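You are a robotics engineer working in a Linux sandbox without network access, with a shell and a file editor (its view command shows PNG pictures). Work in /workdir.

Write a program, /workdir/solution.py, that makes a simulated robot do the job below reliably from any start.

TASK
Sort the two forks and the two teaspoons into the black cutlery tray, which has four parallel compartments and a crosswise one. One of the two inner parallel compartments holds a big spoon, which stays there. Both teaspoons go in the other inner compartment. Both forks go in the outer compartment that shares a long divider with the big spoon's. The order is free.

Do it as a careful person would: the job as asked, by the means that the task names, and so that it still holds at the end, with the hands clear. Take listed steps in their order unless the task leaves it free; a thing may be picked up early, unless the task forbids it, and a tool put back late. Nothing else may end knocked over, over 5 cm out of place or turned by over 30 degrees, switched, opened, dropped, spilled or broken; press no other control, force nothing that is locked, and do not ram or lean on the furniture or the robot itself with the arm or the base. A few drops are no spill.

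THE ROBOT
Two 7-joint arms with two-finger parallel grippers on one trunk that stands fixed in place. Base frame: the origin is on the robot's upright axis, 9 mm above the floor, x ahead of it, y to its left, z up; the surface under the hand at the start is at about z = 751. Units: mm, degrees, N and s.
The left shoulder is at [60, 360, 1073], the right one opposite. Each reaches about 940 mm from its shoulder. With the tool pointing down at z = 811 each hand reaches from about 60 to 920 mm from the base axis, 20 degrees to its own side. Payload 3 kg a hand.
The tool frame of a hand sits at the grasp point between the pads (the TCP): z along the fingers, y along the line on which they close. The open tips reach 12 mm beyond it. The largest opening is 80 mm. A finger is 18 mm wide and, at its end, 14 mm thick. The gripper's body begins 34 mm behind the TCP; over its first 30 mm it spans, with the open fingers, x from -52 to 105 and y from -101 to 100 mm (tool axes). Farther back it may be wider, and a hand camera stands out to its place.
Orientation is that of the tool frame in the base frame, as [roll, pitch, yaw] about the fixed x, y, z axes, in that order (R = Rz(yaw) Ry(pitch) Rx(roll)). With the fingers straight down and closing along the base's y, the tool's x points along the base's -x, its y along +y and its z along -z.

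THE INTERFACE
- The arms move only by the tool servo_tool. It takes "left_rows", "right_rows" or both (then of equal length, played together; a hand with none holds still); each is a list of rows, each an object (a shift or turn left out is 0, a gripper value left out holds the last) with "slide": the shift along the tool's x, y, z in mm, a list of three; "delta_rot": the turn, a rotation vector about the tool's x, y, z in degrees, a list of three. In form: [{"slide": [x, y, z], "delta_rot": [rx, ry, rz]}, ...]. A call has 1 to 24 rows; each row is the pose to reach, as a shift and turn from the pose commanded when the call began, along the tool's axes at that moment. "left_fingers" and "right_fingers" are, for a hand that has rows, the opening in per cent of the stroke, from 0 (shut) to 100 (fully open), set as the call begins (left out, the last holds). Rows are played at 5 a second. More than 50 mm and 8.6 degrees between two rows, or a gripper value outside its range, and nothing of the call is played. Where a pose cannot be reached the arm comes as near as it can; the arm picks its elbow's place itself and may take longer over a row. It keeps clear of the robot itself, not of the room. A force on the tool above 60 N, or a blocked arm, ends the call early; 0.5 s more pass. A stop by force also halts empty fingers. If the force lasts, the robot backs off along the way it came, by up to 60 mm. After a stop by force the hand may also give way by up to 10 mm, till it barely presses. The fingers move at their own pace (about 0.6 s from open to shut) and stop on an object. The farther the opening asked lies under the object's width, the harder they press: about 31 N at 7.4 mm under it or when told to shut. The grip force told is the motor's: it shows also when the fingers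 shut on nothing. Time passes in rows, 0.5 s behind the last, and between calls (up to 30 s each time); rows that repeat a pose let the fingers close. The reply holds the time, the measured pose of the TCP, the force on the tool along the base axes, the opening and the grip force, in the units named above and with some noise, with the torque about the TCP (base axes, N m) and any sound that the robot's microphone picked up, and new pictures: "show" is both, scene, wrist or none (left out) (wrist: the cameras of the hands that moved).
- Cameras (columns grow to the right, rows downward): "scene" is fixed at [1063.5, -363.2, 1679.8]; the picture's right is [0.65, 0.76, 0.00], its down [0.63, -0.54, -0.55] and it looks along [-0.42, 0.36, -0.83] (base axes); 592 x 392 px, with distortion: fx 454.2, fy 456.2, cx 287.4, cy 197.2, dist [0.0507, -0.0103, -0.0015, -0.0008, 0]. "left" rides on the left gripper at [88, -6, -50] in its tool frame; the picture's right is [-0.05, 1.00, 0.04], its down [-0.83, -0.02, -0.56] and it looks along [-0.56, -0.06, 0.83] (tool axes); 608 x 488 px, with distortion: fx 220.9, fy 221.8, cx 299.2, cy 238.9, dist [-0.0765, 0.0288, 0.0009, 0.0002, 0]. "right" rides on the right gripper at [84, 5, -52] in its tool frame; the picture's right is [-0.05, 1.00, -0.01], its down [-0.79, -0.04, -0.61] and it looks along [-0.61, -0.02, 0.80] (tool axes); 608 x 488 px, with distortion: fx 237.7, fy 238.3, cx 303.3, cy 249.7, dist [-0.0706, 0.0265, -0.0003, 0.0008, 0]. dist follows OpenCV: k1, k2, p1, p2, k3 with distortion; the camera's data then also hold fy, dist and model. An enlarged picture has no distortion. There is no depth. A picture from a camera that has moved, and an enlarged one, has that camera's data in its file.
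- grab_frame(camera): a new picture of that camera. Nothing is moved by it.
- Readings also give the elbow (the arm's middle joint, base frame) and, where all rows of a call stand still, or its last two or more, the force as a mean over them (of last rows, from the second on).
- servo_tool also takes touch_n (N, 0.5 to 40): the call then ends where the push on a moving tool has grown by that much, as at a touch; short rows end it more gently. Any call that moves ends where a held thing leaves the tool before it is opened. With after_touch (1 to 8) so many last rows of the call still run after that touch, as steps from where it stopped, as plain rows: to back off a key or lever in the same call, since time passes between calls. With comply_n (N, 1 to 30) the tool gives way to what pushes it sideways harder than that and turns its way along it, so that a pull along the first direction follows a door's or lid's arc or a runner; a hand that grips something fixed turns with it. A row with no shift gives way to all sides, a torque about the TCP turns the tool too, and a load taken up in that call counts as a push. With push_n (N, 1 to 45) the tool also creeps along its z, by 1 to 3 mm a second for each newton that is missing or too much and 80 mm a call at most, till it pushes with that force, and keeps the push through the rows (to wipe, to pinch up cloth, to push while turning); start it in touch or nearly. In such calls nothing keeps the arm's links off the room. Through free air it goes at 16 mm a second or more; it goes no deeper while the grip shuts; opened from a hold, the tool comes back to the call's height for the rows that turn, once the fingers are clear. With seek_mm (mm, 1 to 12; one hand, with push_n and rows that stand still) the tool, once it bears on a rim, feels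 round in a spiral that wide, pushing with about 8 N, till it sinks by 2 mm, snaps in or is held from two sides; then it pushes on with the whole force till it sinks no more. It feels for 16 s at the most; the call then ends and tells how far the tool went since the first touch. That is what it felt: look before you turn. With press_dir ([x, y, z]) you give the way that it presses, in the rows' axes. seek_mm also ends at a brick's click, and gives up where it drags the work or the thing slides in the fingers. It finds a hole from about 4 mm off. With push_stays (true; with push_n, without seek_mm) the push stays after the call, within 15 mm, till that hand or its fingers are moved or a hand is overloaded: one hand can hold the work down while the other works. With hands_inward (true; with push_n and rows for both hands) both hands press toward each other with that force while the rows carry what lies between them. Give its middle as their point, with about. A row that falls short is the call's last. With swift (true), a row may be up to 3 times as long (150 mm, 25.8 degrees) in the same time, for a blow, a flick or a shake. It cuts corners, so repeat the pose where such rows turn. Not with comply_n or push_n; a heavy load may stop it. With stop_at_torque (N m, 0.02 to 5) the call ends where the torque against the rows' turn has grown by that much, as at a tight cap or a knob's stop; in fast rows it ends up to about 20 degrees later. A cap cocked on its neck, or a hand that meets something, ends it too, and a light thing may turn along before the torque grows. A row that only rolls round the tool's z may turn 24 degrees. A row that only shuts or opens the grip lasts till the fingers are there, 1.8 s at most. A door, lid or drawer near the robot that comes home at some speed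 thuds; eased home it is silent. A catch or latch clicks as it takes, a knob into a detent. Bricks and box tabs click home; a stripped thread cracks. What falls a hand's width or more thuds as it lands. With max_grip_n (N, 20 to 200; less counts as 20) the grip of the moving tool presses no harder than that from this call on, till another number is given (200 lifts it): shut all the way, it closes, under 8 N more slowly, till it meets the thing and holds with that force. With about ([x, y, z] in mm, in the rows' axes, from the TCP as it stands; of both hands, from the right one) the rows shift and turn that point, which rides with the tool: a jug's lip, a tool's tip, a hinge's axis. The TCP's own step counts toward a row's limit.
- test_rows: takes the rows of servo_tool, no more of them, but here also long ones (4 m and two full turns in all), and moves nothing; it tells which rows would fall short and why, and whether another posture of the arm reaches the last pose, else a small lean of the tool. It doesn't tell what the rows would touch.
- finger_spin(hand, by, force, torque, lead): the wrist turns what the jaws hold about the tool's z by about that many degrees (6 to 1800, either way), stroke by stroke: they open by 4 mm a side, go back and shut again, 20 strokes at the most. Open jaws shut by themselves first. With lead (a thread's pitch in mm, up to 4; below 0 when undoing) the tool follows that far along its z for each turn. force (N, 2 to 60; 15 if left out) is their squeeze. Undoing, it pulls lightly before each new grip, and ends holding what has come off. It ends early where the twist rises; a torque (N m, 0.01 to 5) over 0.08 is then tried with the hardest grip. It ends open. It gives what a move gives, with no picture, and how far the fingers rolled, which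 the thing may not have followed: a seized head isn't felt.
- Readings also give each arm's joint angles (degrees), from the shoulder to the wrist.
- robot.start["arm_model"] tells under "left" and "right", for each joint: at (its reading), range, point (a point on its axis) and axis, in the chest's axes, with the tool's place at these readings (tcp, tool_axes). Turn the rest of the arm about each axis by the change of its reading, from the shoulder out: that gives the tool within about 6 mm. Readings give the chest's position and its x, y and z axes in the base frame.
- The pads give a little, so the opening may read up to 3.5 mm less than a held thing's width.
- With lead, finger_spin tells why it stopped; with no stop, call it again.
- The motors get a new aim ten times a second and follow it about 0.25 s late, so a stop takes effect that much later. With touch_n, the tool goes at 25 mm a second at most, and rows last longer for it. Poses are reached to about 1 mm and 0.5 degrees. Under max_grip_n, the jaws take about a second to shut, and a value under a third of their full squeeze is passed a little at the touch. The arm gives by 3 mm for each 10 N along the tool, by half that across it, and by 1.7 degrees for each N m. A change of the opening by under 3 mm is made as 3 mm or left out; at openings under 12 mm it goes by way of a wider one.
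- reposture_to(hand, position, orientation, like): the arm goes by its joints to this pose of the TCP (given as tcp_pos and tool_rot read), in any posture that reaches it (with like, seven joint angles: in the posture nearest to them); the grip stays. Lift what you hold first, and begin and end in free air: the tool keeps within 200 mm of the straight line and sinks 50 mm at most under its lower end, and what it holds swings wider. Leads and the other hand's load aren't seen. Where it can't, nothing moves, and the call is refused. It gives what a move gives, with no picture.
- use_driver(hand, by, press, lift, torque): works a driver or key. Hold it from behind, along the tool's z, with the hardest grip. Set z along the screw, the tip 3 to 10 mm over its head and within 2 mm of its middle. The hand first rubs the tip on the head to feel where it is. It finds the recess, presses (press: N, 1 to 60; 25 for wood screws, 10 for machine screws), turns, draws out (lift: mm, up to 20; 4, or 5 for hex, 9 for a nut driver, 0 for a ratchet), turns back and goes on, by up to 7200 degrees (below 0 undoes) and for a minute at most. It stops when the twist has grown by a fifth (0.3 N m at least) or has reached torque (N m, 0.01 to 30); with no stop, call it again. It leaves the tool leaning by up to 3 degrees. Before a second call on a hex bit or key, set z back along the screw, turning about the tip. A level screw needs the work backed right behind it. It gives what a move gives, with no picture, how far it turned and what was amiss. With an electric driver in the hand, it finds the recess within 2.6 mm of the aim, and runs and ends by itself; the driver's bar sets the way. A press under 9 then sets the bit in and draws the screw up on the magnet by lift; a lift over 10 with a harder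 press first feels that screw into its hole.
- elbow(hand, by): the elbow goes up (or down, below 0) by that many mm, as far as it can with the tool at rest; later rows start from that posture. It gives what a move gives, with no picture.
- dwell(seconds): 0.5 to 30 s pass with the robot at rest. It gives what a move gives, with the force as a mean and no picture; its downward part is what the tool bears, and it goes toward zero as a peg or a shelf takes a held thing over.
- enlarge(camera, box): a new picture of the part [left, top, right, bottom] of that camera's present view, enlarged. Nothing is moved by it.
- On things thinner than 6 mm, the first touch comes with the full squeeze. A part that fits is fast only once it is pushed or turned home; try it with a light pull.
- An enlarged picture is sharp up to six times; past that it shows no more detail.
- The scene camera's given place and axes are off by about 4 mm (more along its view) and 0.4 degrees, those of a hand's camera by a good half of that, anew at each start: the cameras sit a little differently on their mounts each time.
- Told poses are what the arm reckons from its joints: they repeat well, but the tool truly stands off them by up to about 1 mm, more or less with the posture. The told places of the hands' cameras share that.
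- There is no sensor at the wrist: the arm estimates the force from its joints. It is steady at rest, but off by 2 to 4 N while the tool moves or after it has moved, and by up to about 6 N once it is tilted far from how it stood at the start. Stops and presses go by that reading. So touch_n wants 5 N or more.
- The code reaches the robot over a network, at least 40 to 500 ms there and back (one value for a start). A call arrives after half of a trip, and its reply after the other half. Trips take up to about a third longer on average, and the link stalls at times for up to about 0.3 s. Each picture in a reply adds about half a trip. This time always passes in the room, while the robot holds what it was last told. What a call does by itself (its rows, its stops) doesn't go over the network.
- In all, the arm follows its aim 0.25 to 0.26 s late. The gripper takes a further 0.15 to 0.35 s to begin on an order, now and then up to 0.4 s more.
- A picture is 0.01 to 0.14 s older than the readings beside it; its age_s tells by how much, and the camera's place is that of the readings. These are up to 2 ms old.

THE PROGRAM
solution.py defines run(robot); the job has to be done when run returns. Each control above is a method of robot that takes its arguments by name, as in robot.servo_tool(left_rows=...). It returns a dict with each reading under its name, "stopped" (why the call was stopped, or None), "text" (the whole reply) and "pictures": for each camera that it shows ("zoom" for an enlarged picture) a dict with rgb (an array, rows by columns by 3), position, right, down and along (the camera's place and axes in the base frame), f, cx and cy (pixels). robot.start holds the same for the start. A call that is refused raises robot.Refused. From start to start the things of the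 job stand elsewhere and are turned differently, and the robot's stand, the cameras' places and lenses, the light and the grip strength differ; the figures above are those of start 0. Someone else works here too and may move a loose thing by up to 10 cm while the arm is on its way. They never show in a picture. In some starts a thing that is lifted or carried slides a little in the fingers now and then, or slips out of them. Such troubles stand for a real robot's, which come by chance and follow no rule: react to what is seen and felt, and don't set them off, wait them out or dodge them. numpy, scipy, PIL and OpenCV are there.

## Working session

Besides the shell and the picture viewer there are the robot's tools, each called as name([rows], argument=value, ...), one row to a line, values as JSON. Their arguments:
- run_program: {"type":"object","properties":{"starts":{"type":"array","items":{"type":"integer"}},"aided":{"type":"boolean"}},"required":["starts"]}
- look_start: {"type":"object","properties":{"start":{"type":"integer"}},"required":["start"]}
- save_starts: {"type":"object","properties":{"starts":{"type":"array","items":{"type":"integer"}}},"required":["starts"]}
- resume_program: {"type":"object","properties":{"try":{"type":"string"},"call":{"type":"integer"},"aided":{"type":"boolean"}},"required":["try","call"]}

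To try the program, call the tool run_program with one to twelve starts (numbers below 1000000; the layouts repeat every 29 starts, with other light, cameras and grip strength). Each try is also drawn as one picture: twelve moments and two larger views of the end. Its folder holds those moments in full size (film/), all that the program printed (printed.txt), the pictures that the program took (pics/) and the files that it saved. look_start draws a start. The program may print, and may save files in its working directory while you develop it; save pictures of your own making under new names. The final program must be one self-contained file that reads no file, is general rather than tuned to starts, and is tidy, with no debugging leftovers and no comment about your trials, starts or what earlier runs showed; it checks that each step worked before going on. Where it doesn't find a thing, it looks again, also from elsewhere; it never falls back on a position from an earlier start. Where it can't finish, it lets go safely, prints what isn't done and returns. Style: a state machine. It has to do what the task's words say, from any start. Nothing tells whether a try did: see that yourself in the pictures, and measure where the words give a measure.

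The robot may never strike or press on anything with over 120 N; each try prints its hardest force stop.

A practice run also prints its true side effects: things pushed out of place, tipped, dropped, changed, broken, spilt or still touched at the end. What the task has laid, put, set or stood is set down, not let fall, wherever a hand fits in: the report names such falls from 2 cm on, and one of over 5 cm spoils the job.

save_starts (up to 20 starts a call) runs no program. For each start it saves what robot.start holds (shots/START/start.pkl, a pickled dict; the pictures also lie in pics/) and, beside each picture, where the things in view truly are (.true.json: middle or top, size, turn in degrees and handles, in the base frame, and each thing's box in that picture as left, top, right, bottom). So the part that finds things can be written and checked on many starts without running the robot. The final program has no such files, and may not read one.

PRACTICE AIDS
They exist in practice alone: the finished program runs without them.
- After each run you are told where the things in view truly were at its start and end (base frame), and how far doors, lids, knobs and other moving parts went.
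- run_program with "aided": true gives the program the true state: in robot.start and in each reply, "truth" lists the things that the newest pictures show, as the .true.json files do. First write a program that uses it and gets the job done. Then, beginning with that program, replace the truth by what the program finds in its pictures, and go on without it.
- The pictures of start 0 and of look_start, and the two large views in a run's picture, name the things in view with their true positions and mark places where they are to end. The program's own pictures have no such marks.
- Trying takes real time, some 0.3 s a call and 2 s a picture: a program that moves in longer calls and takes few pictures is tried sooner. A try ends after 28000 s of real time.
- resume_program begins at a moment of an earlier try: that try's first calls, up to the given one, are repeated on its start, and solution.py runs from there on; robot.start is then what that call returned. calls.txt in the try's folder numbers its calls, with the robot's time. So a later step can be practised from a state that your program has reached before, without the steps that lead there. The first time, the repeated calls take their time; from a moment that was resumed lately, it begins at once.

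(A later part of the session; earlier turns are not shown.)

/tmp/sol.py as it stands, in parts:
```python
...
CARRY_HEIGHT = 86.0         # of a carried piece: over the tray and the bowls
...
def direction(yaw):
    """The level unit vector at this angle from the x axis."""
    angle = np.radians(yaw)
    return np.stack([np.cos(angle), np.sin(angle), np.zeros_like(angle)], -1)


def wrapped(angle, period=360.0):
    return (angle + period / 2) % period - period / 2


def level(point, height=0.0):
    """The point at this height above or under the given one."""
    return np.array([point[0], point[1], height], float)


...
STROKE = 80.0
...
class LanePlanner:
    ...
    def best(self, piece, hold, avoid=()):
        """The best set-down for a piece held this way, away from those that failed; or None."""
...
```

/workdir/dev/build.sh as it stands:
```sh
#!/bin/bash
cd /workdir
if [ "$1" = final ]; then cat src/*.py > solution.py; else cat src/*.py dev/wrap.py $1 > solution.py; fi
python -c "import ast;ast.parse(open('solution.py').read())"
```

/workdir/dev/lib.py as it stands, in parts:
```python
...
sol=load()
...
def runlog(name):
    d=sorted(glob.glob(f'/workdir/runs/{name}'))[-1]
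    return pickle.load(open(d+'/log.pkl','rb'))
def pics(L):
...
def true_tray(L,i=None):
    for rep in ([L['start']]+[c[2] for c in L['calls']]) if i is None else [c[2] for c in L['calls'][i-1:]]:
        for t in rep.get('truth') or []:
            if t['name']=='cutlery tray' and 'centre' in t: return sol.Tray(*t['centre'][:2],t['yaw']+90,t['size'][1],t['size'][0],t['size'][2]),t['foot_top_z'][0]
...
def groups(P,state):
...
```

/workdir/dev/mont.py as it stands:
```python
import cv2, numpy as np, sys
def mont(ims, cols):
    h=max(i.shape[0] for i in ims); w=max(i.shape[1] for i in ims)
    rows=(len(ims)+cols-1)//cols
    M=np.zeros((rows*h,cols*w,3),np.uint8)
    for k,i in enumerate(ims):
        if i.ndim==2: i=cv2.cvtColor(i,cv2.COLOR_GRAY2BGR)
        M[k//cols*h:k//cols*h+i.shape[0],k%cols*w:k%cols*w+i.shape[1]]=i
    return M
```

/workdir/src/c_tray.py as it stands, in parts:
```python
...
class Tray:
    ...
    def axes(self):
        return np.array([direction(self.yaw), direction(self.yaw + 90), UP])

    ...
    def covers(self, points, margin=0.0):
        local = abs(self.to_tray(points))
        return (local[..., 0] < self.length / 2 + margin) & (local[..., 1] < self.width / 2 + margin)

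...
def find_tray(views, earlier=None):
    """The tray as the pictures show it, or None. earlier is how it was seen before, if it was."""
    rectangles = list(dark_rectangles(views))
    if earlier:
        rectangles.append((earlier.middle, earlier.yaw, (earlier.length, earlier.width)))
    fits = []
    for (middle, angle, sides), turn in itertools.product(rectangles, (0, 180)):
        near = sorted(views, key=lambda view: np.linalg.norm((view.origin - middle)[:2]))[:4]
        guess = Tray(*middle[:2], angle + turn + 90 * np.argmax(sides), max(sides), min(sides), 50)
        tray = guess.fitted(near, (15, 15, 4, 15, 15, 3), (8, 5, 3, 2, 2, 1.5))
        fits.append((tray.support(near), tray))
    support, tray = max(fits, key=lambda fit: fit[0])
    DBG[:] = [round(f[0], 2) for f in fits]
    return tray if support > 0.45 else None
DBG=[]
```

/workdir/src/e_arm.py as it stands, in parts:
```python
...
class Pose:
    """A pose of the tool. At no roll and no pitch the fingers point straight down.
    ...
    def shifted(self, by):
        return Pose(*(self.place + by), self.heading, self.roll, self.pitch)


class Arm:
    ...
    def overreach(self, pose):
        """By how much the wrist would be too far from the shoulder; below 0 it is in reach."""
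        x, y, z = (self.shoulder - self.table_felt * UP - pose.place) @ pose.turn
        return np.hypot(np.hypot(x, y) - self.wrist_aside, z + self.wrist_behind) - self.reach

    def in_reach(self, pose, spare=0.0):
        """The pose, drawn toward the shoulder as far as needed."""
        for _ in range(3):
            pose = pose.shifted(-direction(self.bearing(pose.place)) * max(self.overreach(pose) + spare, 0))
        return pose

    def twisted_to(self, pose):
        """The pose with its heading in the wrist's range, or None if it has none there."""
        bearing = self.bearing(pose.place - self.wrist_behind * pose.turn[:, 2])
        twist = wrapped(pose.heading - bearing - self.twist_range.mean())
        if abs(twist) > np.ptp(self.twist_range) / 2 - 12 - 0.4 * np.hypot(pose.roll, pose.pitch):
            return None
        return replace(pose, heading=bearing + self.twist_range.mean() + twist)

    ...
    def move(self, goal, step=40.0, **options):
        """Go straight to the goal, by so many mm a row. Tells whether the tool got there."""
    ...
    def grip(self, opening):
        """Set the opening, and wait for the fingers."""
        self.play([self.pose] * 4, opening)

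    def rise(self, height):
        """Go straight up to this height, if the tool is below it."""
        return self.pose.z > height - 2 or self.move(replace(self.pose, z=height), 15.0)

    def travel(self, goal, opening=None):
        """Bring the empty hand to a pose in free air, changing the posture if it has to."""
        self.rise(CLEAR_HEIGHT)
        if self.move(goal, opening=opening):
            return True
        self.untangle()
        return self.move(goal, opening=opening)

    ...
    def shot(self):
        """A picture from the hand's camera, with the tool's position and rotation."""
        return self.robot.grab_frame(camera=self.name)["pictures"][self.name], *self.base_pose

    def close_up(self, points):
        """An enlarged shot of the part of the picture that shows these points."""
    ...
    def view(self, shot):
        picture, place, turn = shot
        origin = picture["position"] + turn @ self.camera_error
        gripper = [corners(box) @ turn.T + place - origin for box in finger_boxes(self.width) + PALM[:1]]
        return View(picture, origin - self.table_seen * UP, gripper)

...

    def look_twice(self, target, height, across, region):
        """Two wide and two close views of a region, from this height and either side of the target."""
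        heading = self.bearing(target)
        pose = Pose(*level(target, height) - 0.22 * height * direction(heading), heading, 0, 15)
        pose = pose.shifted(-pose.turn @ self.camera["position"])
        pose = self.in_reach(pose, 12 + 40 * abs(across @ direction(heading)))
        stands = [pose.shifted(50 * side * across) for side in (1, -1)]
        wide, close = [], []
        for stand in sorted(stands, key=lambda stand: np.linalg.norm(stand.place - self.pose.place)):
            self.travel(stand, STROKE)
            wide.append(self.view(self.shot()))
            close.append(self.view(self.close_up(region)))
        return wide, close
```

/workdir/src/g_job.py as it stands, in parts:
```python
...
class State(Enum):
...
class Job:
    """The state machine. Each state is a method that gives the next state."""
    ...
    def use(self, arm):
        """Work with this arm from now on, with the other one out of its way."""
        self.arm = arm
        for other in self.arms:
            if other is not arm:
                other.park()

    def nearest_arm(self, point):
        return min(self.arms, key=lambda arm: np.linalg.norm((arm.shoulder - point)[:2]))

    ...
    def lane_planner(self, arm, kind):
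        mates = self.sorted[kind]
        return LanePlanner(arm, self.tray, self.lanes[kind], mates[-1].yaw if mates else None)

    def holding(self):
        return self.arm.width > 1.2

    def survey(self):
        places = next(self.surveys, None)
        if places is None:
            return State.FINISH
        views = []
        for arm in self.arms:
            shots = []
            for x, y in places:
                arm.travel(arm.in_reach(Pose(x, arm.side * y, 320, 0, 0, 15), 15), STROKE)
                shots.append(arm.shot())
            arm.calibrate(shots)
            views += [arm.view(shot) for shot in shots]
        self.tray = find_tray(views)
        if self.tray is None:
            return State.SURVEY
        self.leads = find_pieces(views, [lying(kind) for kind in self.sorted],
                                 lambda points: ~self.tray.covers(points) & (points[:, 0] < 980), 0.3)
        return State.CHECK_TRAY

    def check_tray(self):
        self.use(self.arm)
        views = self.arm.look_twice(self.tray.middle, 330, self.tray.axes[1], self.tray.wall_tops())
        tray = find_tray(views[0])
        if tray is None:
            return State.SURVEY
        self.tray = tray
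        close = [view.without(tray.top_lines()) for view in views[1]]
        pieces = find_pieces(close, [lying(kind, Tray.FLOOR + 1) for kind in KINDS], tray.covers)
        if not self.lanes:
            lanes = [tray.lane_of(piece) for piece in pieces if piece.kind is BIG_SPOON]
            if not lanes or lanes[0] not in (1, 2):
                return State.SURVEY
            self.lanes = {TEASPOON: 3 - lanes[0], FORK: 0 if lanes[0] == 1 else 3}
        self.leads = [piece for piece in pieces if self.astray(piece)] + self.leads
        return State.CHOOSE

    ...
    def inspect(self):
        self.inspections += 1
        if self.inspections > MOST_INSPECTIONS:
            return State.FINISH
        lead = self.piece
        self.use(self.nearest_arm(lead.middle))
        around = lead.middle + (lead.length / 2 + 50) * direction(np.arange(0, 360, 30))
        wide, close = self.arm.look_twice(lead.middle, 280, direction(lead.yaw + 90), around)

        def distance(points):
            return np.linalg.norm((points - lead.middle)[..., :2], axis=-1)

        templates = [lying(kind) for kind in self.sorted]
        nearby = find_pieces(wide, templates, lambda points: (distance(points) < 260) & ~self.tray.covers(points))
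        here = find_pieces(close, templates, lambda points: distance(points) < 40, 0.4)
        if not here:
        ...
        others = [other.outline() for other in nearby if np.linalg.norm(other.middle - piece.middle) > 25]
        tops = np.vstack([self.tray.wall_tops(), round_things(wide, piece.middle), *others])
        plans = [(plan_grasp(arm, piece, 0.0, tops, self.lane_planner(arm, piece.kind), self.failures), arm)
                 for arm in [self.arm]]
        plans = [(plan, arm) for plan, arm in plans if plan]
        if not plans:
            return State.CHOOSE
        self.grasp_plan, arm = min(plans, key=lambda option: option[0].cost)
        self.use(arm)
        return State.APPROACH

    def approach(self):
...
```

```bash
cd /workdir; python - <<'E'
s=open('src/c_tray.py').read()
s=s.replace("    DBG[:] = [round(f[0], 2) for f in fits]\n","").replace("support > 0.45 else None\nDBG=[]\n","support > 0.65 else None\n\n")
open('src/c_tray.py','w').write(s)
s=open('src/e_arm.py').read()
a=s.index("    def look_twice(")
s=s[:a]+'''    def stands(self, target, height, heading):
        """Two poses side by side from which the camera, at this height, has the target in view."""
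        pose = Pose(*level(target, height) - 0.15 * height * direction(heading), heading, 0, 15)
        pose = self.twisted_to(pose.shifted(-pose.turn @ self.camera["position"]), 8)
        return pose and [pose.shifted(aside * direction(heading + 90)) for aside in (50, -50)]

    def look_twice(self, target, height, yaw, region):
        """Two wide and two close views of a region, if possible looking along the line at yaw."""
        now = self.pose
        options = []
        for turn in range(0, 360, 30):
            stands = self.stands(target, height, yaw + turn)
            if stands:
                cost = (max(0, *(self.overreach(stand) + 12 for stand in stands))
                        + 0.3 * abs(wrapped(turn, 180)) + 0.12 * abs(stands[0].heading - now.heading))
                options.append((cost, stands))
        _, stands = min(options, key=lambda option: option[0])
        far = max(stands, key=self.overreach)
        stands = [stand.shifted(self.in_reach(far, 12).place - far.place) for stand in stands]
        wide, close = [], []
        for stand in sorted(stands, key=lambda stand: np.linalg.norm(stand.place - now.place)):
            self.travel(stand, STROKE)
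            wide.append(self.view(self.shot()))
            close.append(self.view(self.close_up(region)))
        return wide, close


'''
s=s.replace("def twisted_to(self, pose):","def twisted_to(self, pose, spare=0.0):").replace("/ 2 - 12 - 0.4 *","/ 2 - 12 - spare - 0.4 *")
open('src/e_arm.py','w').write(s)
s=open('src/g_job.py').read()
s=s.replace("330, self.tray.axes[1],","330, self.tray.yaw,").replace("280, direction(lead.yaw + 90),","280, lead.yaw,")
s=s.replace("find_tray(views[0])","find_tray(views[0] + views[1], self.tray)").replace("self.tray = find_tray(views)","self.tray = find_tray(views, self.tray)")
s=s.replace("            shots = []\n","            self.use(arm)\n            shots = []\n")
open('src/g_job.py','w').write(s)
E
cat > dev/p6.py <<'E'


_rng=np.random.default_rng(1)
def _carry(self):
    arm=self.arm; height=CARRY_HEIGHT+self.hold.above
    rng=np.random.default_rng(int(abs(self.tray.x*10))+self.inspections)
    plan=self.set_down_plan=self.lane_planner(arm,self.piece.kind).best(self.piece,self.hold)
    arm.rise(height)
    if not self.holding(): return State.LOST
    a=arm.pose.values; b=replace(plan.pose,z=height).values
    sh=np.linspace(0,1,50); sh=sh[self.tray.covers((a+(b-a)*sh[:,None])[:,:3],35)]
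    u=rng.uniform(sh.min(),0.93)
    arm.move(Pose(*(a+(b-a)*u)),30); arm.shot()
    arm.grip(30)
    pose=arm.pose; mid=level(pose.place,30)
    arm.look_twice(mid,290,pose.heading,mid+(self.piece.length/2+50)*direction(np.arange(0,360,30)))
    self.sorted[self.piece.kind].append(plan.piece)
    return State.CHECK_TRAY
Job.carry=_carry
Job.astray=lambda self,p: False
_fin=Job.finish
def _finish(self):
    for x,y in((900,50),(960,200),(850,-400)):
        mid=np.array([x,y,0.]); self.use(self.nearest_arm(mid))
        self.arm.look_twice(mid,280,0,mid+150*direction(np.arange(0,360,30)))
    return State.END
Job.finish=_finish
E
dev/build.sh dev/p6.py
```

```text
(no output)
```

run_program(starts=[3,4,5,7,8,9,10,11], aided=true)

```text
start 3: the program ran to its end; ended at 416 s after 232 calls; force stops 0; side effects: teaspoon was dropped, not set down; picture: runs/009_start3/film.png
truly, at the start (base frame, mm): fork middle [777.0, 272.0, 769.0], turned -22.0 degrees; cutlery tray top [742.0, -69.0, 763.0], turned 80.0 degrees; fork middle [763.0, 526.0, 769.0], turned -58.0 degrees; teaspoon middle [707.0, -202.0, 766.0], turned -107.0 degrees; cutlery tray top [765.0, 64.0, 763.0], turned 80.0 degrees; teaspoon middle [637.0, -369.0, 766.0], turned -161.0 degrees; cutlery tray middle [728.0, 36.0, 783.0], turned 80.0 degrees; spoon middle [753.0, -2.0, 772.0], turned 170.0 degrees; bowl of chopped crab stick middle [994.0, 375.0, 796.0], turned -133.0 degrees
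truly, at the end (base frame, mm): fork middle [751.0, 85.0, 807.0], turned 96.0 degrees; cutlery tray top [742.0, -69.0, 763.0], turned 80.0 degrees; fork middle [734.0, 134.0, 797.0], turned 165.0 degrees; teaspoon middle [747.0, -60.0, 770.0], turned 171.0 degrees; cutlery tray top [765.0, 64.0, 763.0], turned 80.0 degrees; teaspoon middle [704.0, -74.0, 770.0], turned 179.0 degrees; black caviar jar lid middle [868.0, -319.0, 764.0], turned -80.0 degrees; red caviar jar lid middle [845.0, -192.0, 764.0], turned -128.0 degrees; opened jar of black caviar middle [990.0, -402.0, 786.0], turned -144.0 degrees; opened jar of red caviar middle [1001.0, -267.0, 786.0], turned -135.0 degrees; spoon middle [753.0, -2.0, 772.0], turned 170.0 degrees; layered salad portion middle [1037.0, -56.0, 775.0]; cutlery tray middle [728.0, 36.0, 783.0], turned 80.0 degrees; side plate middle [1109.0, -608.0, 769.0], turned -39.0 degrees
ST iagiiagcT iagcT iagiagcT iagcTST F

start 4: the program ran to its end; ended at 590 s after 300 calls; force stops 0; side effects: teaspoon tipped; teaspoon was dropped, not set down; teaspoon was dropped, not set down; picture: runs/009_start4/film.png
truly, at the start (base frame, mm): fork middle [729.0, 298.0, 778.0], turned -36.0 degrees; cutlery tray top [748.0, -77.0, 771.0], turned 82.0 degrees; fork middle [829.0, 530.0, 778.0], turned -106.0 degrees; teaspoon middle [735.0, -361.0, 774.0], turned 165.0 degrees; cutlery tray top [767.0, 61.0, 771.0], turned 82.0 degrees; teaspoon middle [748.0, -472.0, 774.0], turned -157.0 degrees; spoon middle [757.0, -8.0, 779.0], turned 172.0 degrees; red caviar jar lid middle [855.0, -249.0, 771.0], turned -69.0 degrees; cutlery tray middle [727.0, 32.0, 792.0], turned 82.0 degrees
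truly, at the end (base frame, mm): fork middle [777.0, 119.0, 794.0], turned -33.0 degrees; cutlery tray top [748.0, -77.0, 771.0], turned 82.0 degrees; fork middle [741.0, 17.0, 785.0], turned -11.0 degrees; teaspoon middle [711.0, -71.0, 779.0], turned 177.0 degrees; cutlery tray top [767.0, 61.0, 771.0], turned 82.0 degrees; teaspoon middle [748.0, -94.0, 778.0], turned 177.0 degrees; black caviar jar lid middle [874.0, -348.0, 771.0], turned -94.0 degrees; red caviar jar lid middle [855.0, -249.0, 771.0], turned -69.0 degrees; opened jar of black caviar middle [963.0, -386.0, 793.0], turned -78.0 degrees; opened jar of red caviar middle [981.0, -296.0, 793.0], turned -153.0 degrees; side plate middle [1095.0, -498.0, 776.0], turned -142.0 degrees; layered salad portion middle [1039.0, -45.0, 782.0]; spoon middle [756.0, -9.0, 780.0], turned 171.0 degrees; cutlery tray middle [727.0, 32.0, 792.0], turned 82.0 degrees; turner middle [1026.0, -706.0, 776.0], turned 0.0 degrees
ST i iagc<LOST>iiagcT i iagcT iagc<LOST>iagcT i ST i ST iagcT F

start 5: the program ran to its end; ended at 241 s after 164 calls; force stops 0; side effects: teaspoon tipped; teaspoon was dropped, not set down; teaspoon was dropped, not set down; picture: runs/009_start5/film.png
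truly, at the start (base frame, mm): fork middle [619.0, 386.0, 767.0], turned -152.0 degrees; cutlery tray top [553.0, 92.0, 761.0], turned -7.0 degrees; fork middle [534.0, 612.0, 767.0], turned 108.0 degrees; teaspoon middle [656.0, -184.0, 764.0], turned 24.0 degrees; cutlery tray top [691.0, 75.0, 761.0], turned -7.0 degrees; teaspoon middle [636.0, -459.0, 764.0], turned -100.0 degrees; red caviar jar lid middle [800.0, -192.0, 761.0], turned -141.0 degrees; cutlery tray middle [660.0, 111.0, 783.0], turned -7.0 degrees; spoon middle [622.0, 84.0, 770.0], turned 83.0 degrees; opened jar of red caviar middle [892.0, -180.0, 784.0], turned -142.0 degrees; bowl of chopped crab stick middle [883.0, 397.0, 793.0], turned -63.0 degrees; black caviar jar lid middle [823.0, -328.0, 761.0], turned -132.0 degrees; bowl of chopped egg middle [843.0, 547.0, 793.0], turned -109.0 degrees
truly, at the end (base frame, mm): fork middle [602.0, 269.0, 798.0], turned 179.0 degrees; cutlery tray top [553.0, 92.0, 761.0], turned -7.0 degrees; fork middle [557.0, 207.0, 809.0], turned 87.0 degrees; teaspoon middle [617.0, -96.0, 765.0], turned -3.0 degrees; teaspoon middle [687.0, 14.0, 768.0], turned -101.0 degrees; black caviar jar lid middle [823.0, -328.0, 761.0], turned -132.0 degrees; opened jar of black caviar middle [978.0, -301.0, 784.0], turned -72.0 degrees; opened jar of red caviar middle [892.0, -180.0, 784.0], turned -142.0 degrees; red caviar jar lid middle [800.0, -192.0, 761.0], turned -141.0 degrees; side plate middle [1070.0, -499.0, 767.0], turned -137.0 degrees; turner middle [1026.0, -631.0, 767.0], turned 5.0 degrees; patterned square plate middle [1197.0, -219.0, 766.0], turned -88.0 degrees; bowl of chopped egg middle [843.0, 547.0, 793.0], turned -109.0 degrees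; layered salad portion middle [978.0, 28.0, 772.0]
ST iagcT iagcT iagcT iagcT F

start 7: the program ran to its end; ended at 294 s after 220 calls; force stops 0; side effects: teaspoon was dropped, not set down; picture: runs/009_start7/film.png
truly, at the start (base frame, mm): fork middle [665.0, 532.0, 776.0], turned 51.0 degrees; cutlery tray top [528.0, 87.0, 769.0], turned 6.0 degrees; fork middle [492.0, 544.0, 776.0], turned 103.0 degrees; teaspoon middle [642.0, -154.0, 772.0], turned 167.0 degrees; cutlery tray top [660.0, 102.0, 769.0], turned 6.0 degrees; teaspoon middle [736.0, -323.0, 772.0], turned 21.0 degrees; spoon middle [594.0, 94.0, 778.0], turned 96.0 degrees; red caviar jar lid middle [802.0, -145.0, 769.0], turned -68.0 degrees; cutlery tray middle [623.0, 133.0, 789.0], turned 6.0 degrees; black caviar jar lid middle [842.0, -226.0, 769.0], turned -93.0 degrees; bowl of chopped crab stick middle [817.0, 451.0, 801.0], turned -42.0 degrees
truly, at the end (base frame, mm): fork middle [531.0, 130.0, 780.0], turned 89.0 degrees; cutlery tray top [528.0, 87.0, 769.0], turned 6.0 degrees; fork middle [519.0, 115.0, 781.0], turned 103.0 degrees; teaspoon middle [618.0, -15.0, 801.0], turned 134.0 degrees; cutlery tray top [660.0, 102.0, 769.0], turned 6.0 degrees; teaspoon middle [657.0, -1.0, 798.0], turned 77.0 degrees; black caviar jar lid middle [842.0, -226.0, 769.0], turned -93.0 degrees; opened jar of black caviar middle [996.0, -239.0, 792.0], turned -91.0 degrees; side plate middle [1039.0, -409.0, 775.0], turned -113.0 degrees; red caviar jar lid middle [802.0, -145.0, 769.0], turned -68.0 degrees; opened jar of red caviar middle [973.0, -139.0, 792.0], turned -97.0 degrees; turner middle [1046.0, -586.0, 775.0], turned 7.0 degrees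; bowl of chopped crab stick middle [817.0, 451.0, 801.0], turned -42.0 degrees; patterned square plate middle [1183.0, -186.0, 774.0], turned -139.0 degrees
ST iagiiagcT iagc<LOST>iagcT iagc<LOST>iiagcT iagcT F

start 8: the program ran to its end; ended at 281 s after 181 calls; force stops 0; side effects: teaspoon was dropped, not set down; picture: runs/009_start8/film.png
truly, at the start (base frame, mm): fork middle [701.0, 321.0, 770.0], turned 1.0 degrees; cutlery tray top [758.0, -23.0, 762.0], turned 98.0 degrees; fork middle [676.0, 458.0, 770.0], turned 153.0 degrees; teaspoon middle [739.0, -184.0, 766.0], turned 17.0 degrees; cutlery tray top [739.0, 117.0, 762.0], turned 98.0 degrees; teaspoon middle [784.0, -432.0, 766.0], turned -121.0 degrees; spoon middle [749.0, 47.0, 771.0], turned -172.0 degrees; black caviar jar lid middle [890.0, -289.0, 763.0], turned -141.0 degrees; red caviar jar lid middle [906.0, -128.0, 763.0], turned -136.0 degrees; cutlery tray middle [713.0, 78.0, 782.0], turned 98.0 degrees; opened jar of black caviar middle [998.0, -281.0, 785.0], turned -95.0 degrees
truly, at the end (base frame, mm): fork middle [746.0, 31.0, 777.0], turned 17.0 degrees; cutlery tray top [758.0, -23.0, 762.0], turned 98.0 degrees; fork middle [704.0, 370.0, 770.0], turned 133.0 degrees; teaspoon middle [714.0, -9.0, 769.0], turned 7.0 degrees; cutlery tray top [739.0, 117.0, 762.0], turned 98.0 degrees; teaspoon middle [708.0, -112.0, 766.0], turned -11.0 degrees; black caviar jar lid middle [890.0, -289.0, 763.0], turned -141.0 degrees; opened jar of black caviar middle [998.0, -281.0, 785.0], turned -95.0 degrees; red caviar jar lid middle [906.0, -128.0, 763.0], turned -136.0 degrees; opened jar of red caviar middle [1036.0, -179.0, 785.0], turned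 -87.0 degrees; turner middle [1104.0, -636.0, 768.0], turned 6.0 degrees; bowl of chopped egg middle [864.0, 558.0, 795.0], turned -58.0 degrees
ST iagcT iagcT iagcT iagc<LOST>iagcT F

start 9: the program ran to its end; ended at 276 s after 172 calls; force stops 0; side effects: teaspoon was dropped, not set down; teaspoon was dropped, not set down; picture: runs/009_start9/film.png
truly, at the start (base frame, mm): fork middle [777.0, 284.0, 776.0], turned 178.0 degrees; cutlery tray top [718.0, -71.0, 768.0], turned 88.0 degrees; fork middle [648.0, 410.0, 776.0], turned 163.0 degrees; teaspoon middle [604.0, -265.0, 771.0], turned 109.0 degrees; cutlery tray top [723.0, 71.0, 768.0], turned 88.0 degrees; teaspoon middle [709.0, -349.0, 771.0], turned -65.0 degrees; red caviar jar lid middle [830.0, -256.0, 769.0], turned -78.0 degrees; cutlery tray middle [691.0, 36.0, 790.0], turned 88.0 degrees; spoon middle [720.0, 0.0, 777.0], turned 178.0 degrees; opened jar of red caviar middle [935.0, -211.0, 791.0], turned -139.0 degrees; black caviar jar lid middle [895.0, -367.0, 769.0], turned -40.0 degrees; bowl of chopped crab stick middle [886.0, 382.0, 801.0], turned -84.0 degrees; bowl of chopped egg middle [838.0, 520.0, 801.0], turned -60.0 degrees; opened jar of black caviar middle [993.0, -300.0, 791.0], turned -92.0 degrees
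truly, at the end (base frame, mm): fork middle [720.0, 15.0, 777.0], turned 175.0 degrees; cutlery tray top [718.0, -71.0, 768.0], turned 88.0 degrees; fork middle [700.0, -9.0, 784.0], turned -179.0 degrees; teaspoon middle [669.0, -62.0, 775.0], turned 165.0 degrees; teaspoon middle [700.0, -3.0, 784.0], turned 174.0 degrees; black caviar jar lid middle [895.0, -367.0, 769.0], turned -40.0 degrees; red caviar jar lid middle [830.0, -256.0, 769.0], turned -78.0 degrees; opened jar of red caviar middle [935.0, -211.0, 791.0], turned -139.0 degrees; opened jar of black caviar middle [993.0, -300.0, 791.0], turned -92.0 degrees; side plate middle [1074.0, -516.0, 774.0], turned -33.0 degrees; spoon middle [720.0, -2.0, 777.0], turned 178.0 degrees; bowl of chopped egg middle [838.0, 520.0, 801.0], turned -60.0 degrees; patterned square plate middle [1189.0, -271.0, 773.0], turned -104.0 degrees; layered salad portion middle [1006.0, -7.0, 780.0]; turner middle [1060.0, -666.0, 774.0], turned 6.0 degrees
ST iagcT iagcT iagcT iagcT F

start 10: the program ran to its end; ended at 242 s after 165 calls; force stops 0; side effects: teaspoon was dropped, not set down; teaspoon was dropped, not set down; picture: runs/009_start10/film.png
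truly, at the start (base frame, mm): fork middle [718.0, 227.0, 770.0], turned 25.0 degrees; cutlery tray top [632.0, 107.0, 764.0], turned -89.0 degrees; fork middle [596.0, 428.0, 770.0], turned 20.0 degrees; teaspoon middle [669.0, -250.0, 766.0], turned -148.0 degrees; cutlery tray top [634.0, -24.0, 764.0], turned -89.0 degrees; teaspoon middle [594.0, -428.0, 766.0], turned -27.0 degrees; spoon middle [633.0, 41.0, 772.0], turned 1.0 degrees; cutlery tray middle [667.0, 9.0, 786.0], turned -89.0 degrees; red caviar jar lid middle [803.0, -209.0, 764.0], turned -89.0 degrees; bowl of chopped crab stick middle [939.0, 333.0, 796.0], turned -52.0 degrees; black caviar jar lid middle [804.0, -359.0, 764.0], turned -93.0 degrees; bowl of chopped egg middle [878.0, 476.0, 796.0], turned -86.0 degrees; opened jar of red caviar middle [933.0, -280.0, 786.0], turned -81.0 degrees; large square mould middle [973.0, 45.0, 785.0], turned -87.0 degrees
truly, at the end (base frame, mm): fork middle [642.0, 120.0, 774.0], turned 3.0 degrees; cutlery tray top [632.0, 107.0, 764.0], turned -89.0 degrees; fork middle [624.0, 173.0, 770.0], turned 4.0 degrees; teaspoon middle [593.0, -168.0, 766.0], turned 0.0 degrees; cutlery tray top [634.0, -24.0, 764.0], turned -89.0 degrees; teaspoon middle [625.0, -94.0, 771.0], turned -4.0 degrees; black caviar jar lid middle [804.0, -359.0, 764.0], turned -93.0 degrees; opened jar of red caviar middle [933.0, -280.0, 786.0], turned -81.0 degrees; opened jar of black caviar middle [980.0, -380.0, 786.0], turned -95.0 degrees; red caviar jar lid middle [803.0, -209.0, 764.0], turned -89.0 degrees; side plate middle [1016.0, -573.0, 769.0], turned -62.0 degrees; layered salad portion middle [976.0, -70.0, 775.0]; patterned square plate middle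 [1170.0, -339.0, 768.0], turned -96.0 degrees; glass board middle [1029.0, -1.0, 762.0], turned -90.0 degrees; cutlery tray middle [667.0, 9.0, 786.0], turned -89.0 degrees; large square mould middle [973.0, 45.0, 785.0], turned -87.0 degrees
ST iagcT iagcT iagcT iagcT F

start 11: the program ran to its end; ended at 270 s after 186 calls; force stops 0; side effects: teaspoon tipped; teaspoon was dropped, not set down; picture: runs/009_start11/film.png
truly, at the start (base frame, mm): fork middle [635.0, 296.0, 765.0], turned 1.0 degrees; cutlery tray top [586.0, 180.0, 757.0], turned -80.0 degrees; fork middle [645.0, 651.0, 765.0], turned -85.0 degrees; teaspoon middle [684.0, -96.0, 760.0], turned 20.0 degrees; cutlery tray top [608.0, 52.0, 757.0], turned -80.0 degrees; teaspoon middle [669.0, -285.0, 760.0], turned -55.0 degrees; cutlery tray middle [634.0, 90.0, 777.0], turned -80.0 degrees; red caviar jar lid middle [800.0, -183.0, 758.0], turned -138.0 degrees; spoon middle [597.0, 116.0, 766.0], turned 10.0 degrees; black caviar jar lid middle [805.0, -280.0, 758.0], turned -49.0 degrees
truly, at the end (base frame, mm): fork middle [618.0, 310.0, 765.0], turned 28.0 degrees; cutlery tray top [586.0, 180.0, 757.0], turned -81.0 degrees; fork middle [593.0, 238.0, 765.0], turned 15.0 degrees; teaspoon middle [689.0, -56.0, 761.0], turned 13.0 degrees; cutlery tray top [608.0, 52.0, 757.0], turned -81.0 degrees; teaspoon middle [615.0, -4.0, 764.0], turned 2.0 degrees; black caviar jar lid middle [805.0, -280.0, 758.0], turned -49.0 degrees; opened jar of black caviar middle [964.0, -265.0, 780.0], turned -158.0 degrees; red caviar jar lid middle [800.0, -183.0, 758.0], turned -138.0 degrees; opened jar of red caviar middle [954.0, -175.0, 780.0], turned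 -120.0 degrees; side plate middle [1056.0, -432.0, 763.0], turned -63.0 degrees; turner middle [1025.0, -604.0, 763.0], turned 8.0 degrees; patterned square plate middle [1170.0, -192.0, 763.0], turned -88.0 degrees
ST iagcT iagcT iagiiagcT iagcT F
```

```bash
cd /workdir; grep -H "held thing" runs/00[789]*/trace.txt | cut -c1-150; grep -h ODD runs/009*/trace.txt | cut -c1-200 | head; cd dev; cat > /tmp/t1.py <<'E'
from lib import *
for d in sorted(glob.glob('/workdir/runs/00[789]_*')):
    L=runlog(os.path.basename(d)); T,z=true_tray(L); rd=dict(L['start']); prev=None; out=[]
    for i,(n,kw,rep) in enumerate(L['calls'],1):
        rd.update(rep)
        for h in('left','right'):
            if h+'_rows' in kw and 1<rd[h+'_width']<12 and rd[h+'_finger_force']>10:
                p=np.array(rd[h+'_tcp_pos']); R=sol.Rotation.from_euler('xyz',rd[h+'_tool_rot'],degrees=True).as_matrix()
                c=[t for t in rep['truth'] if t['name'] in('fork','teaspoon')]
                t=min(c,key=lambda t:np.linalg.norm(t['centre']-p)); rel=(t['centre']-p)@R
                yaw=sol.wrapped(t['yaw']-rd[h+'_tool_rot'][2],180)
                cur=np.array([*rel,yaw,t['tilt']])
                if h+'_fingers' in kw: prev=cur; out.append('|')
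                elif abs(cur-prev).max()>2.5: out.append(f"#{i} {t['name'][:3]} {(cur-prev).round(0)} w{rd[h+'_width']}"); prev=cur
        if rep.get('stopped') and 'held' in rep['stopped']: out.append(f"#{i} SLIP h{rd[('left' if 'left_rows' in kw else 'right')+'_tcp_pos'][2]-z:.0f}")
    print(d[-11:],' '.join(out))
E
PYTHONPATH=.:$PYTHONPATH python /tmp/t1.py
```

```text
runs/007_start0/trace.txt:   # 115 STOP stopped in row 5 (left hand): the held thing left the tool; the commanded pose is now the measured one [[700.0
runs/007_start0/trace.txt:   # 115 ODD [("left joints allow a turn about the tool's z of", '[260.0, -130.0]'), ('stopped in row 5 (left hand)', 'the h
runs/009_start4/trace.txt:   # 44 STOP the held thing left the tool; the comman [[729.2, 298.5, 838.9]]
runs/009_start4/trace.txt:   # 140 STOP the held thing left the tool; the comman [[746.5, -472.8, 865.7]]
runs/009_start7/trace.txt:   # 88 STOP the held thing left the tool; the comman [[489.2, 541.9, 825.3]]
runs/009_start7/trace.txt:   # 133 STOP the held thing left the tool; the comman [[739.1, -323.0, 863.2]]
runs/009_start8/trace.txt:   # 130 STOP the held thing left the tool; the comman [[677.7, 457.5, 828.3]]
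runs/009_start8/trace.txt:   # 146 STOP the held thing left the tool; the comman [[695.1, 355.8, 859.0]]
   # 40 ODD [('heard', 'thud')]
   # 83 ODD [('left hand out of reach, approached as far as the arm can', 'row 14 (row 14: joint 2, 4 at its end (1 is at the shoulder)')]
   # 86 ODD [('left hand out of reach, approached as far as the arm can', 'row 19 (row 19: joint 2, 4 at its end (1 is at the shoulder)')]
   # 89 ODD [('left hand out of reach, approached as far as the arm can', 'row 1 (row 1: joint 2, 4 at its end (1 is at the shoulder); ')]
   # 92 ODD [('left hand out of reach, approached as far as the arm can', 'row 15 (row 15: joint 2, 4 at its end (1 is at the shoulder)')]
   # 254 ODD [('left hand out of reach, approached as far as the arm can', 'row 14 (row 14: joint 1 at its end (1 is at the shoulder); s')]
   # 255 ODD [('left hand out of reach, approached as far as the arm can', 'row 2 (row 2: joint 1 at its end (1 is at the shoulder); sho')]
/007_start0 | #56 tea [ 0. -0. -0. -0.  3.] w5.5 | | #115 SLIP h75 | |
/008_start1 | | | | #116 for [ 0.  0.  0. -1.  4.] w6.2
008_start12 | | | #90 for [-1. -1.  0.  1. 11.] w7.6 #91 for [-1.  1.  1.  0.  3.] w7.6 | #153 for [-1.  0. -1.  2. 15.] w7.6
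008_start13 | | | #112 for [ 0.  0.  0.  2. 15.] w6.5 | #142 for [ 1. -1.  1. -1.  3.] w6.2
008_start17 | | | |
/008_start2 
/008_start6 | | | #105 for [ 1. -1.  8.  3. 12.] w9.8 #108 for [-1. -0. -6. -1. -1.] w9.8
009_start10 | #38 for [-0.  0.  1. -0.  3.] w7.0 | | |
009_start11 | | | |
/009_start3 | #59 for [1. 0. 1. 0. 4.] w5.4 | | | |
/009_start4 | #44 SLIP h73 | | | #140 SLIP h100 | #155 tea [-0. -1.  0.  2.  5.] w4.9 | #265 for [-0. -0.  1. -1. 13.] w5.9 #266 for [-0.  0. -1.  0.  5.] w5.9
/009_start5 | | | |
/009_start7 | | #88 SLIP h60 | #104 for [-3.  1.  1. -0.  2.] w5.5 | #133 SLIP h98 | |
/009_start8 | #39 for [ 1. -0.  1.  0.  4.] w6.1 | | | #130 SLIP h70 | #146 SLIP h101
/009_start9 | | #71 for [ 0. -0.  1.  0.  3.] w6.5 | |
```

```bash
cd /workdir; grep -l "out of reach" runs/009*/trace.txt; grep -v "STOP touch" runs/009_start4/trace.txt | grep -E "INSPECT|ODD|GRASP|CARRY" | cut -c1-220; cd dev; cat > /tmp/t1.py <<'E'
from lib import *
L=runlog('009_start4')
print([np.round(r) for r in L['start']['arm_model']['left']['range']])
for i,(n,kw,rep) in enumerate(L['calls'],1):
    if (70<i<96 or 248<i<258) and ('left_rows' in kw or n=='reposture_to'): print(i,n[:4],rep['left_tcp_pos'],rep['left_tool_rot'],rep['left_joint angles'])
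E
PYTHONPATH=.:$PYTHONPATH python /tmp/t1.py
```

```text
runs/009_start4/trace.txt
24 INSPECT l  (7.0s)
30 INSPECT l for(728,300,-1 a-36 s0 L190 q0.56) c5.4 [729 299 14 -36 0 -6] o24 True (3.1s)
38 GRASP l w10.5 felt-seen -0.6 (0.0s)
43 CARRY l hold 2,16,-6,-1 c2.0 [721 -75 20 -8 0 -6] low21 w0.0 (0.1s)
44 INSPECT l  (2.1s)
51 INSPECT l for(782,259,-0 a-36 s0 L184 q0.62) c13.3 [739 291 14 -36 0 0] o24 True (5.2s)
60 GRASP l w9.2 felt-seen -0.5 (0.0s)
65 CARRY l hold -53,14,-0,-1 c0.7 [692 -70 18 -8 0 0] low19 w79.7 (0.3s)
   # 83 ODD [('left hand out of reach, approached as far as the arm can', 'row 14 (row 14: joint 2, 4 at its end (1 is at the shoulder)')]
   # 86 ODD [('left hand out of reach, approached as far as the arm can', 'row 19 (row 19: joint 2, 4 at its end (1 is at the shoulder)')]
   # 89 ODD [('left hand out of reach, approached as far as the arm can', 'row 1 (row 1: joint 2, 4 at its end (1 is at the shoulder); ')]
   # 92 ODD [('left hand out of reach, approached as far as the arm can', 'row 15 (row 15: joint 2, 4 at its end (1 is at the shoulder)')]
82 INSPECT l  (2.5s)
94 INSPECT r tea(741,-364,-0 a166 s0 L130 q0.52) c2.6 [740 -364 14 -14 0 -6] o24 True (3.4s)
103 GRASP r w5.7 felt-seen -0.1 (0.0s)
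108 CARRY r hold 2,15,-6,1 c0.9 [718 68 19 -8 0 -6] low18 w79.9 (0.4s)
125 INSPECT r tea(747,-472,0 a-157 s0 L141 q0.61) c0.4 [746 -473 14 23 0 0] o24 True (2.9s)
134 GRASP r w5.1 felt-seen -0.3 (0.0s)
139 CARRY r hold 1,14,-0,1 c0.2 [740 -6 18 -8 0 0] low17 w0.0 (0.2s)
140 INSPECT r tea(772,-453,0 a-162 s0 L141 q0.51) c0.4 [771 -454 14 18 0 0] o24 True (3.0s)
148 GRASP r w5.1 felt-seen -0.3 (0.0s)
153 CARRY r hold 2,13,-0,1 c0.2 [740 -6 17 -8 0 0] low17 w79.9 (0.4s)
171 INSPECT r  (2.1s)
209 INSPECT l  (6.8s)
247 INSPECT l for(830,531,1 a-107 s0 L187 q0.60) c17.8 [828 529 20 73 17 0] o14 True (7.7s)
   # 254 ODD [('left hand out of reach, approached as far as the arm can', 'row 14 (row 14: joint 1 at its end (1 is at the shoulder); s')]
   # 255 ODD [('left hand out of reach, approached as far as the arm can', 'row 2 (row 2: joint 1 at its end (1 is at the shoulder); sho')]
258 GRASP l w5.9 felt-seen 2.4 (0.0s)
263 CARRY l hold 2,19,0,1 c3.3 [722 -75 23 -188 0 0] low22 w79.9 (0.3s)
[array([-164.,  164.]), array([-99.,  99.]), array([-164.,  164.]), array([  6., 174.]), array([-164.,  164.]), array([-33., 179.]), array([-209.,  119.])]
73 serv [711.7, 74.6, 983.4] [179.9, -14.9, 156.3] [17.3, 47.5, 11.2, 58.2, -7.7, 89.9, 3.2]
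76 serv [710.8, 87.1, 1022.3] [-179.9, -15.0, -8.8] [-7.9, 27.5, 36.3, 97.8, -27.1, 47.4, -149.2]
77 serv [710.7, 87.2, 1022.3] [180.0, -15.0, -8.1] [-7.7, 27.5, 36.1, 97.7, -27.1, 47.6, -148.5]
80 serv [695.2, -12.4, 1023.4] [-179.9, -15.0, -8.1] [3.6, 33.5, 35.0, 88.1, -31.2, 53.0, -139.6]
83 serv [291.0, 280.9, 976.1] [-179.8, -14.5, 57.6] [-25.8, -98.7, 67.7, 173.8, 59.7, 89.5, -143.1]
84 serv [291.0, 280.8, 986.6] [-179.8, -14.5, 57.6] [-26.0, -97.3, 64.6, 173.1, 56.5, 88.8, -142.8]
85 repo [539.8, 360.0, 1066.2] [180.0, -0.3, -179.9] [-34.9, -13.2, 33.4, 131.6, 8.4, 60.0, -6.4]
86 serv [288.4, 300.9, 979.0] [179.8, -14.1, 69.7] [-29.6, -98.6, 66.0, 173.9, 57.0, 91.0, -135.3]
89 serv [288.3, 300.9, 979.0] [179.8, -14.0, 69.9] [-29.8, -98.5, 65.9, 173.8, 57.0, 91.0, -135.2]
90 serv [288.2, 301.1, 985.8] [179.8, -14.0, 69.9] [-29.8, -97.3, 63.8, 173.4, 54.8, 90.2, -134.8]
91 repo [540.3, 360.1, 1065.6] [-179.8, -0.2, 180.0] [-35.3, -13.3, 33.6, 131.7, 8.7, 59.9, -6.7]
92 serv [273.4, 347.6, 997.1] [-180.0, -11.5, 92.2] [-41.1, -98.7, 58.0, 173.8, 49.3, 95.5, -125.0]
95 serv [519.6, 491.2, 1075.6] [-179.8, -7.8, -179.9] [-112.1, -65.4, 71.1, 120.6, 52.9, 96.7, -57.9]
251 serv [771.6, 548.8, 971.1] [-179.9, -14.7, 43.2] [-142.2, -65.5, 103.5, 86.9, 64.4, 64.4, -180.5]
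254 serv [792.8, 539.4, 930.1] [-173.8, -8.8, 121.5] [-163.6, -81.9, 93.6, 47.4, 72.8, 99.1, -89.9]
255 serv [791.7, 538.9, 944.8] [-173.8, -8.8, 121.4] [-163.7, -80.8, 93.3, 47.1, 72.2, 100.1, -90.0]
256 repo [539.7, 360.2, 1063.9] [-179.8, 0.0, 179.8] [-34.5, -13.2, 32.9, 132.0, 8.6, 59.4, -6.8]
257 serv [827.9, 530.9, 865.2] [-163.0, 0.2, -106.4] [-24.7, 51.1, 14.7, 77.9, -3.9, 37.4, 59.5]
```

```bash
cd /workdir/dev; cat > /tmp/t1.py <<'E'
from lib import *
ims=[]
for s in (3,4,5,7,8,9,10,11):
    L=runlog(f'009_start{s}'); P=pics(L)
    g=groups(P,'CHECK_TRAY')[-1]
    ims.append(cv2.resize([p for p in g if p['zoom']][0]['pic']['rgb'][...,::-1],None,fx=.78,fy=.78,interpolation=cv2.INTER_AREA))
cv2.imwrite('../view/a.png',mont(ims,4))
E
PYTHONPATH=.:$PYTHONPATH python /tmp/t1.py
```

```text
(no output)
```

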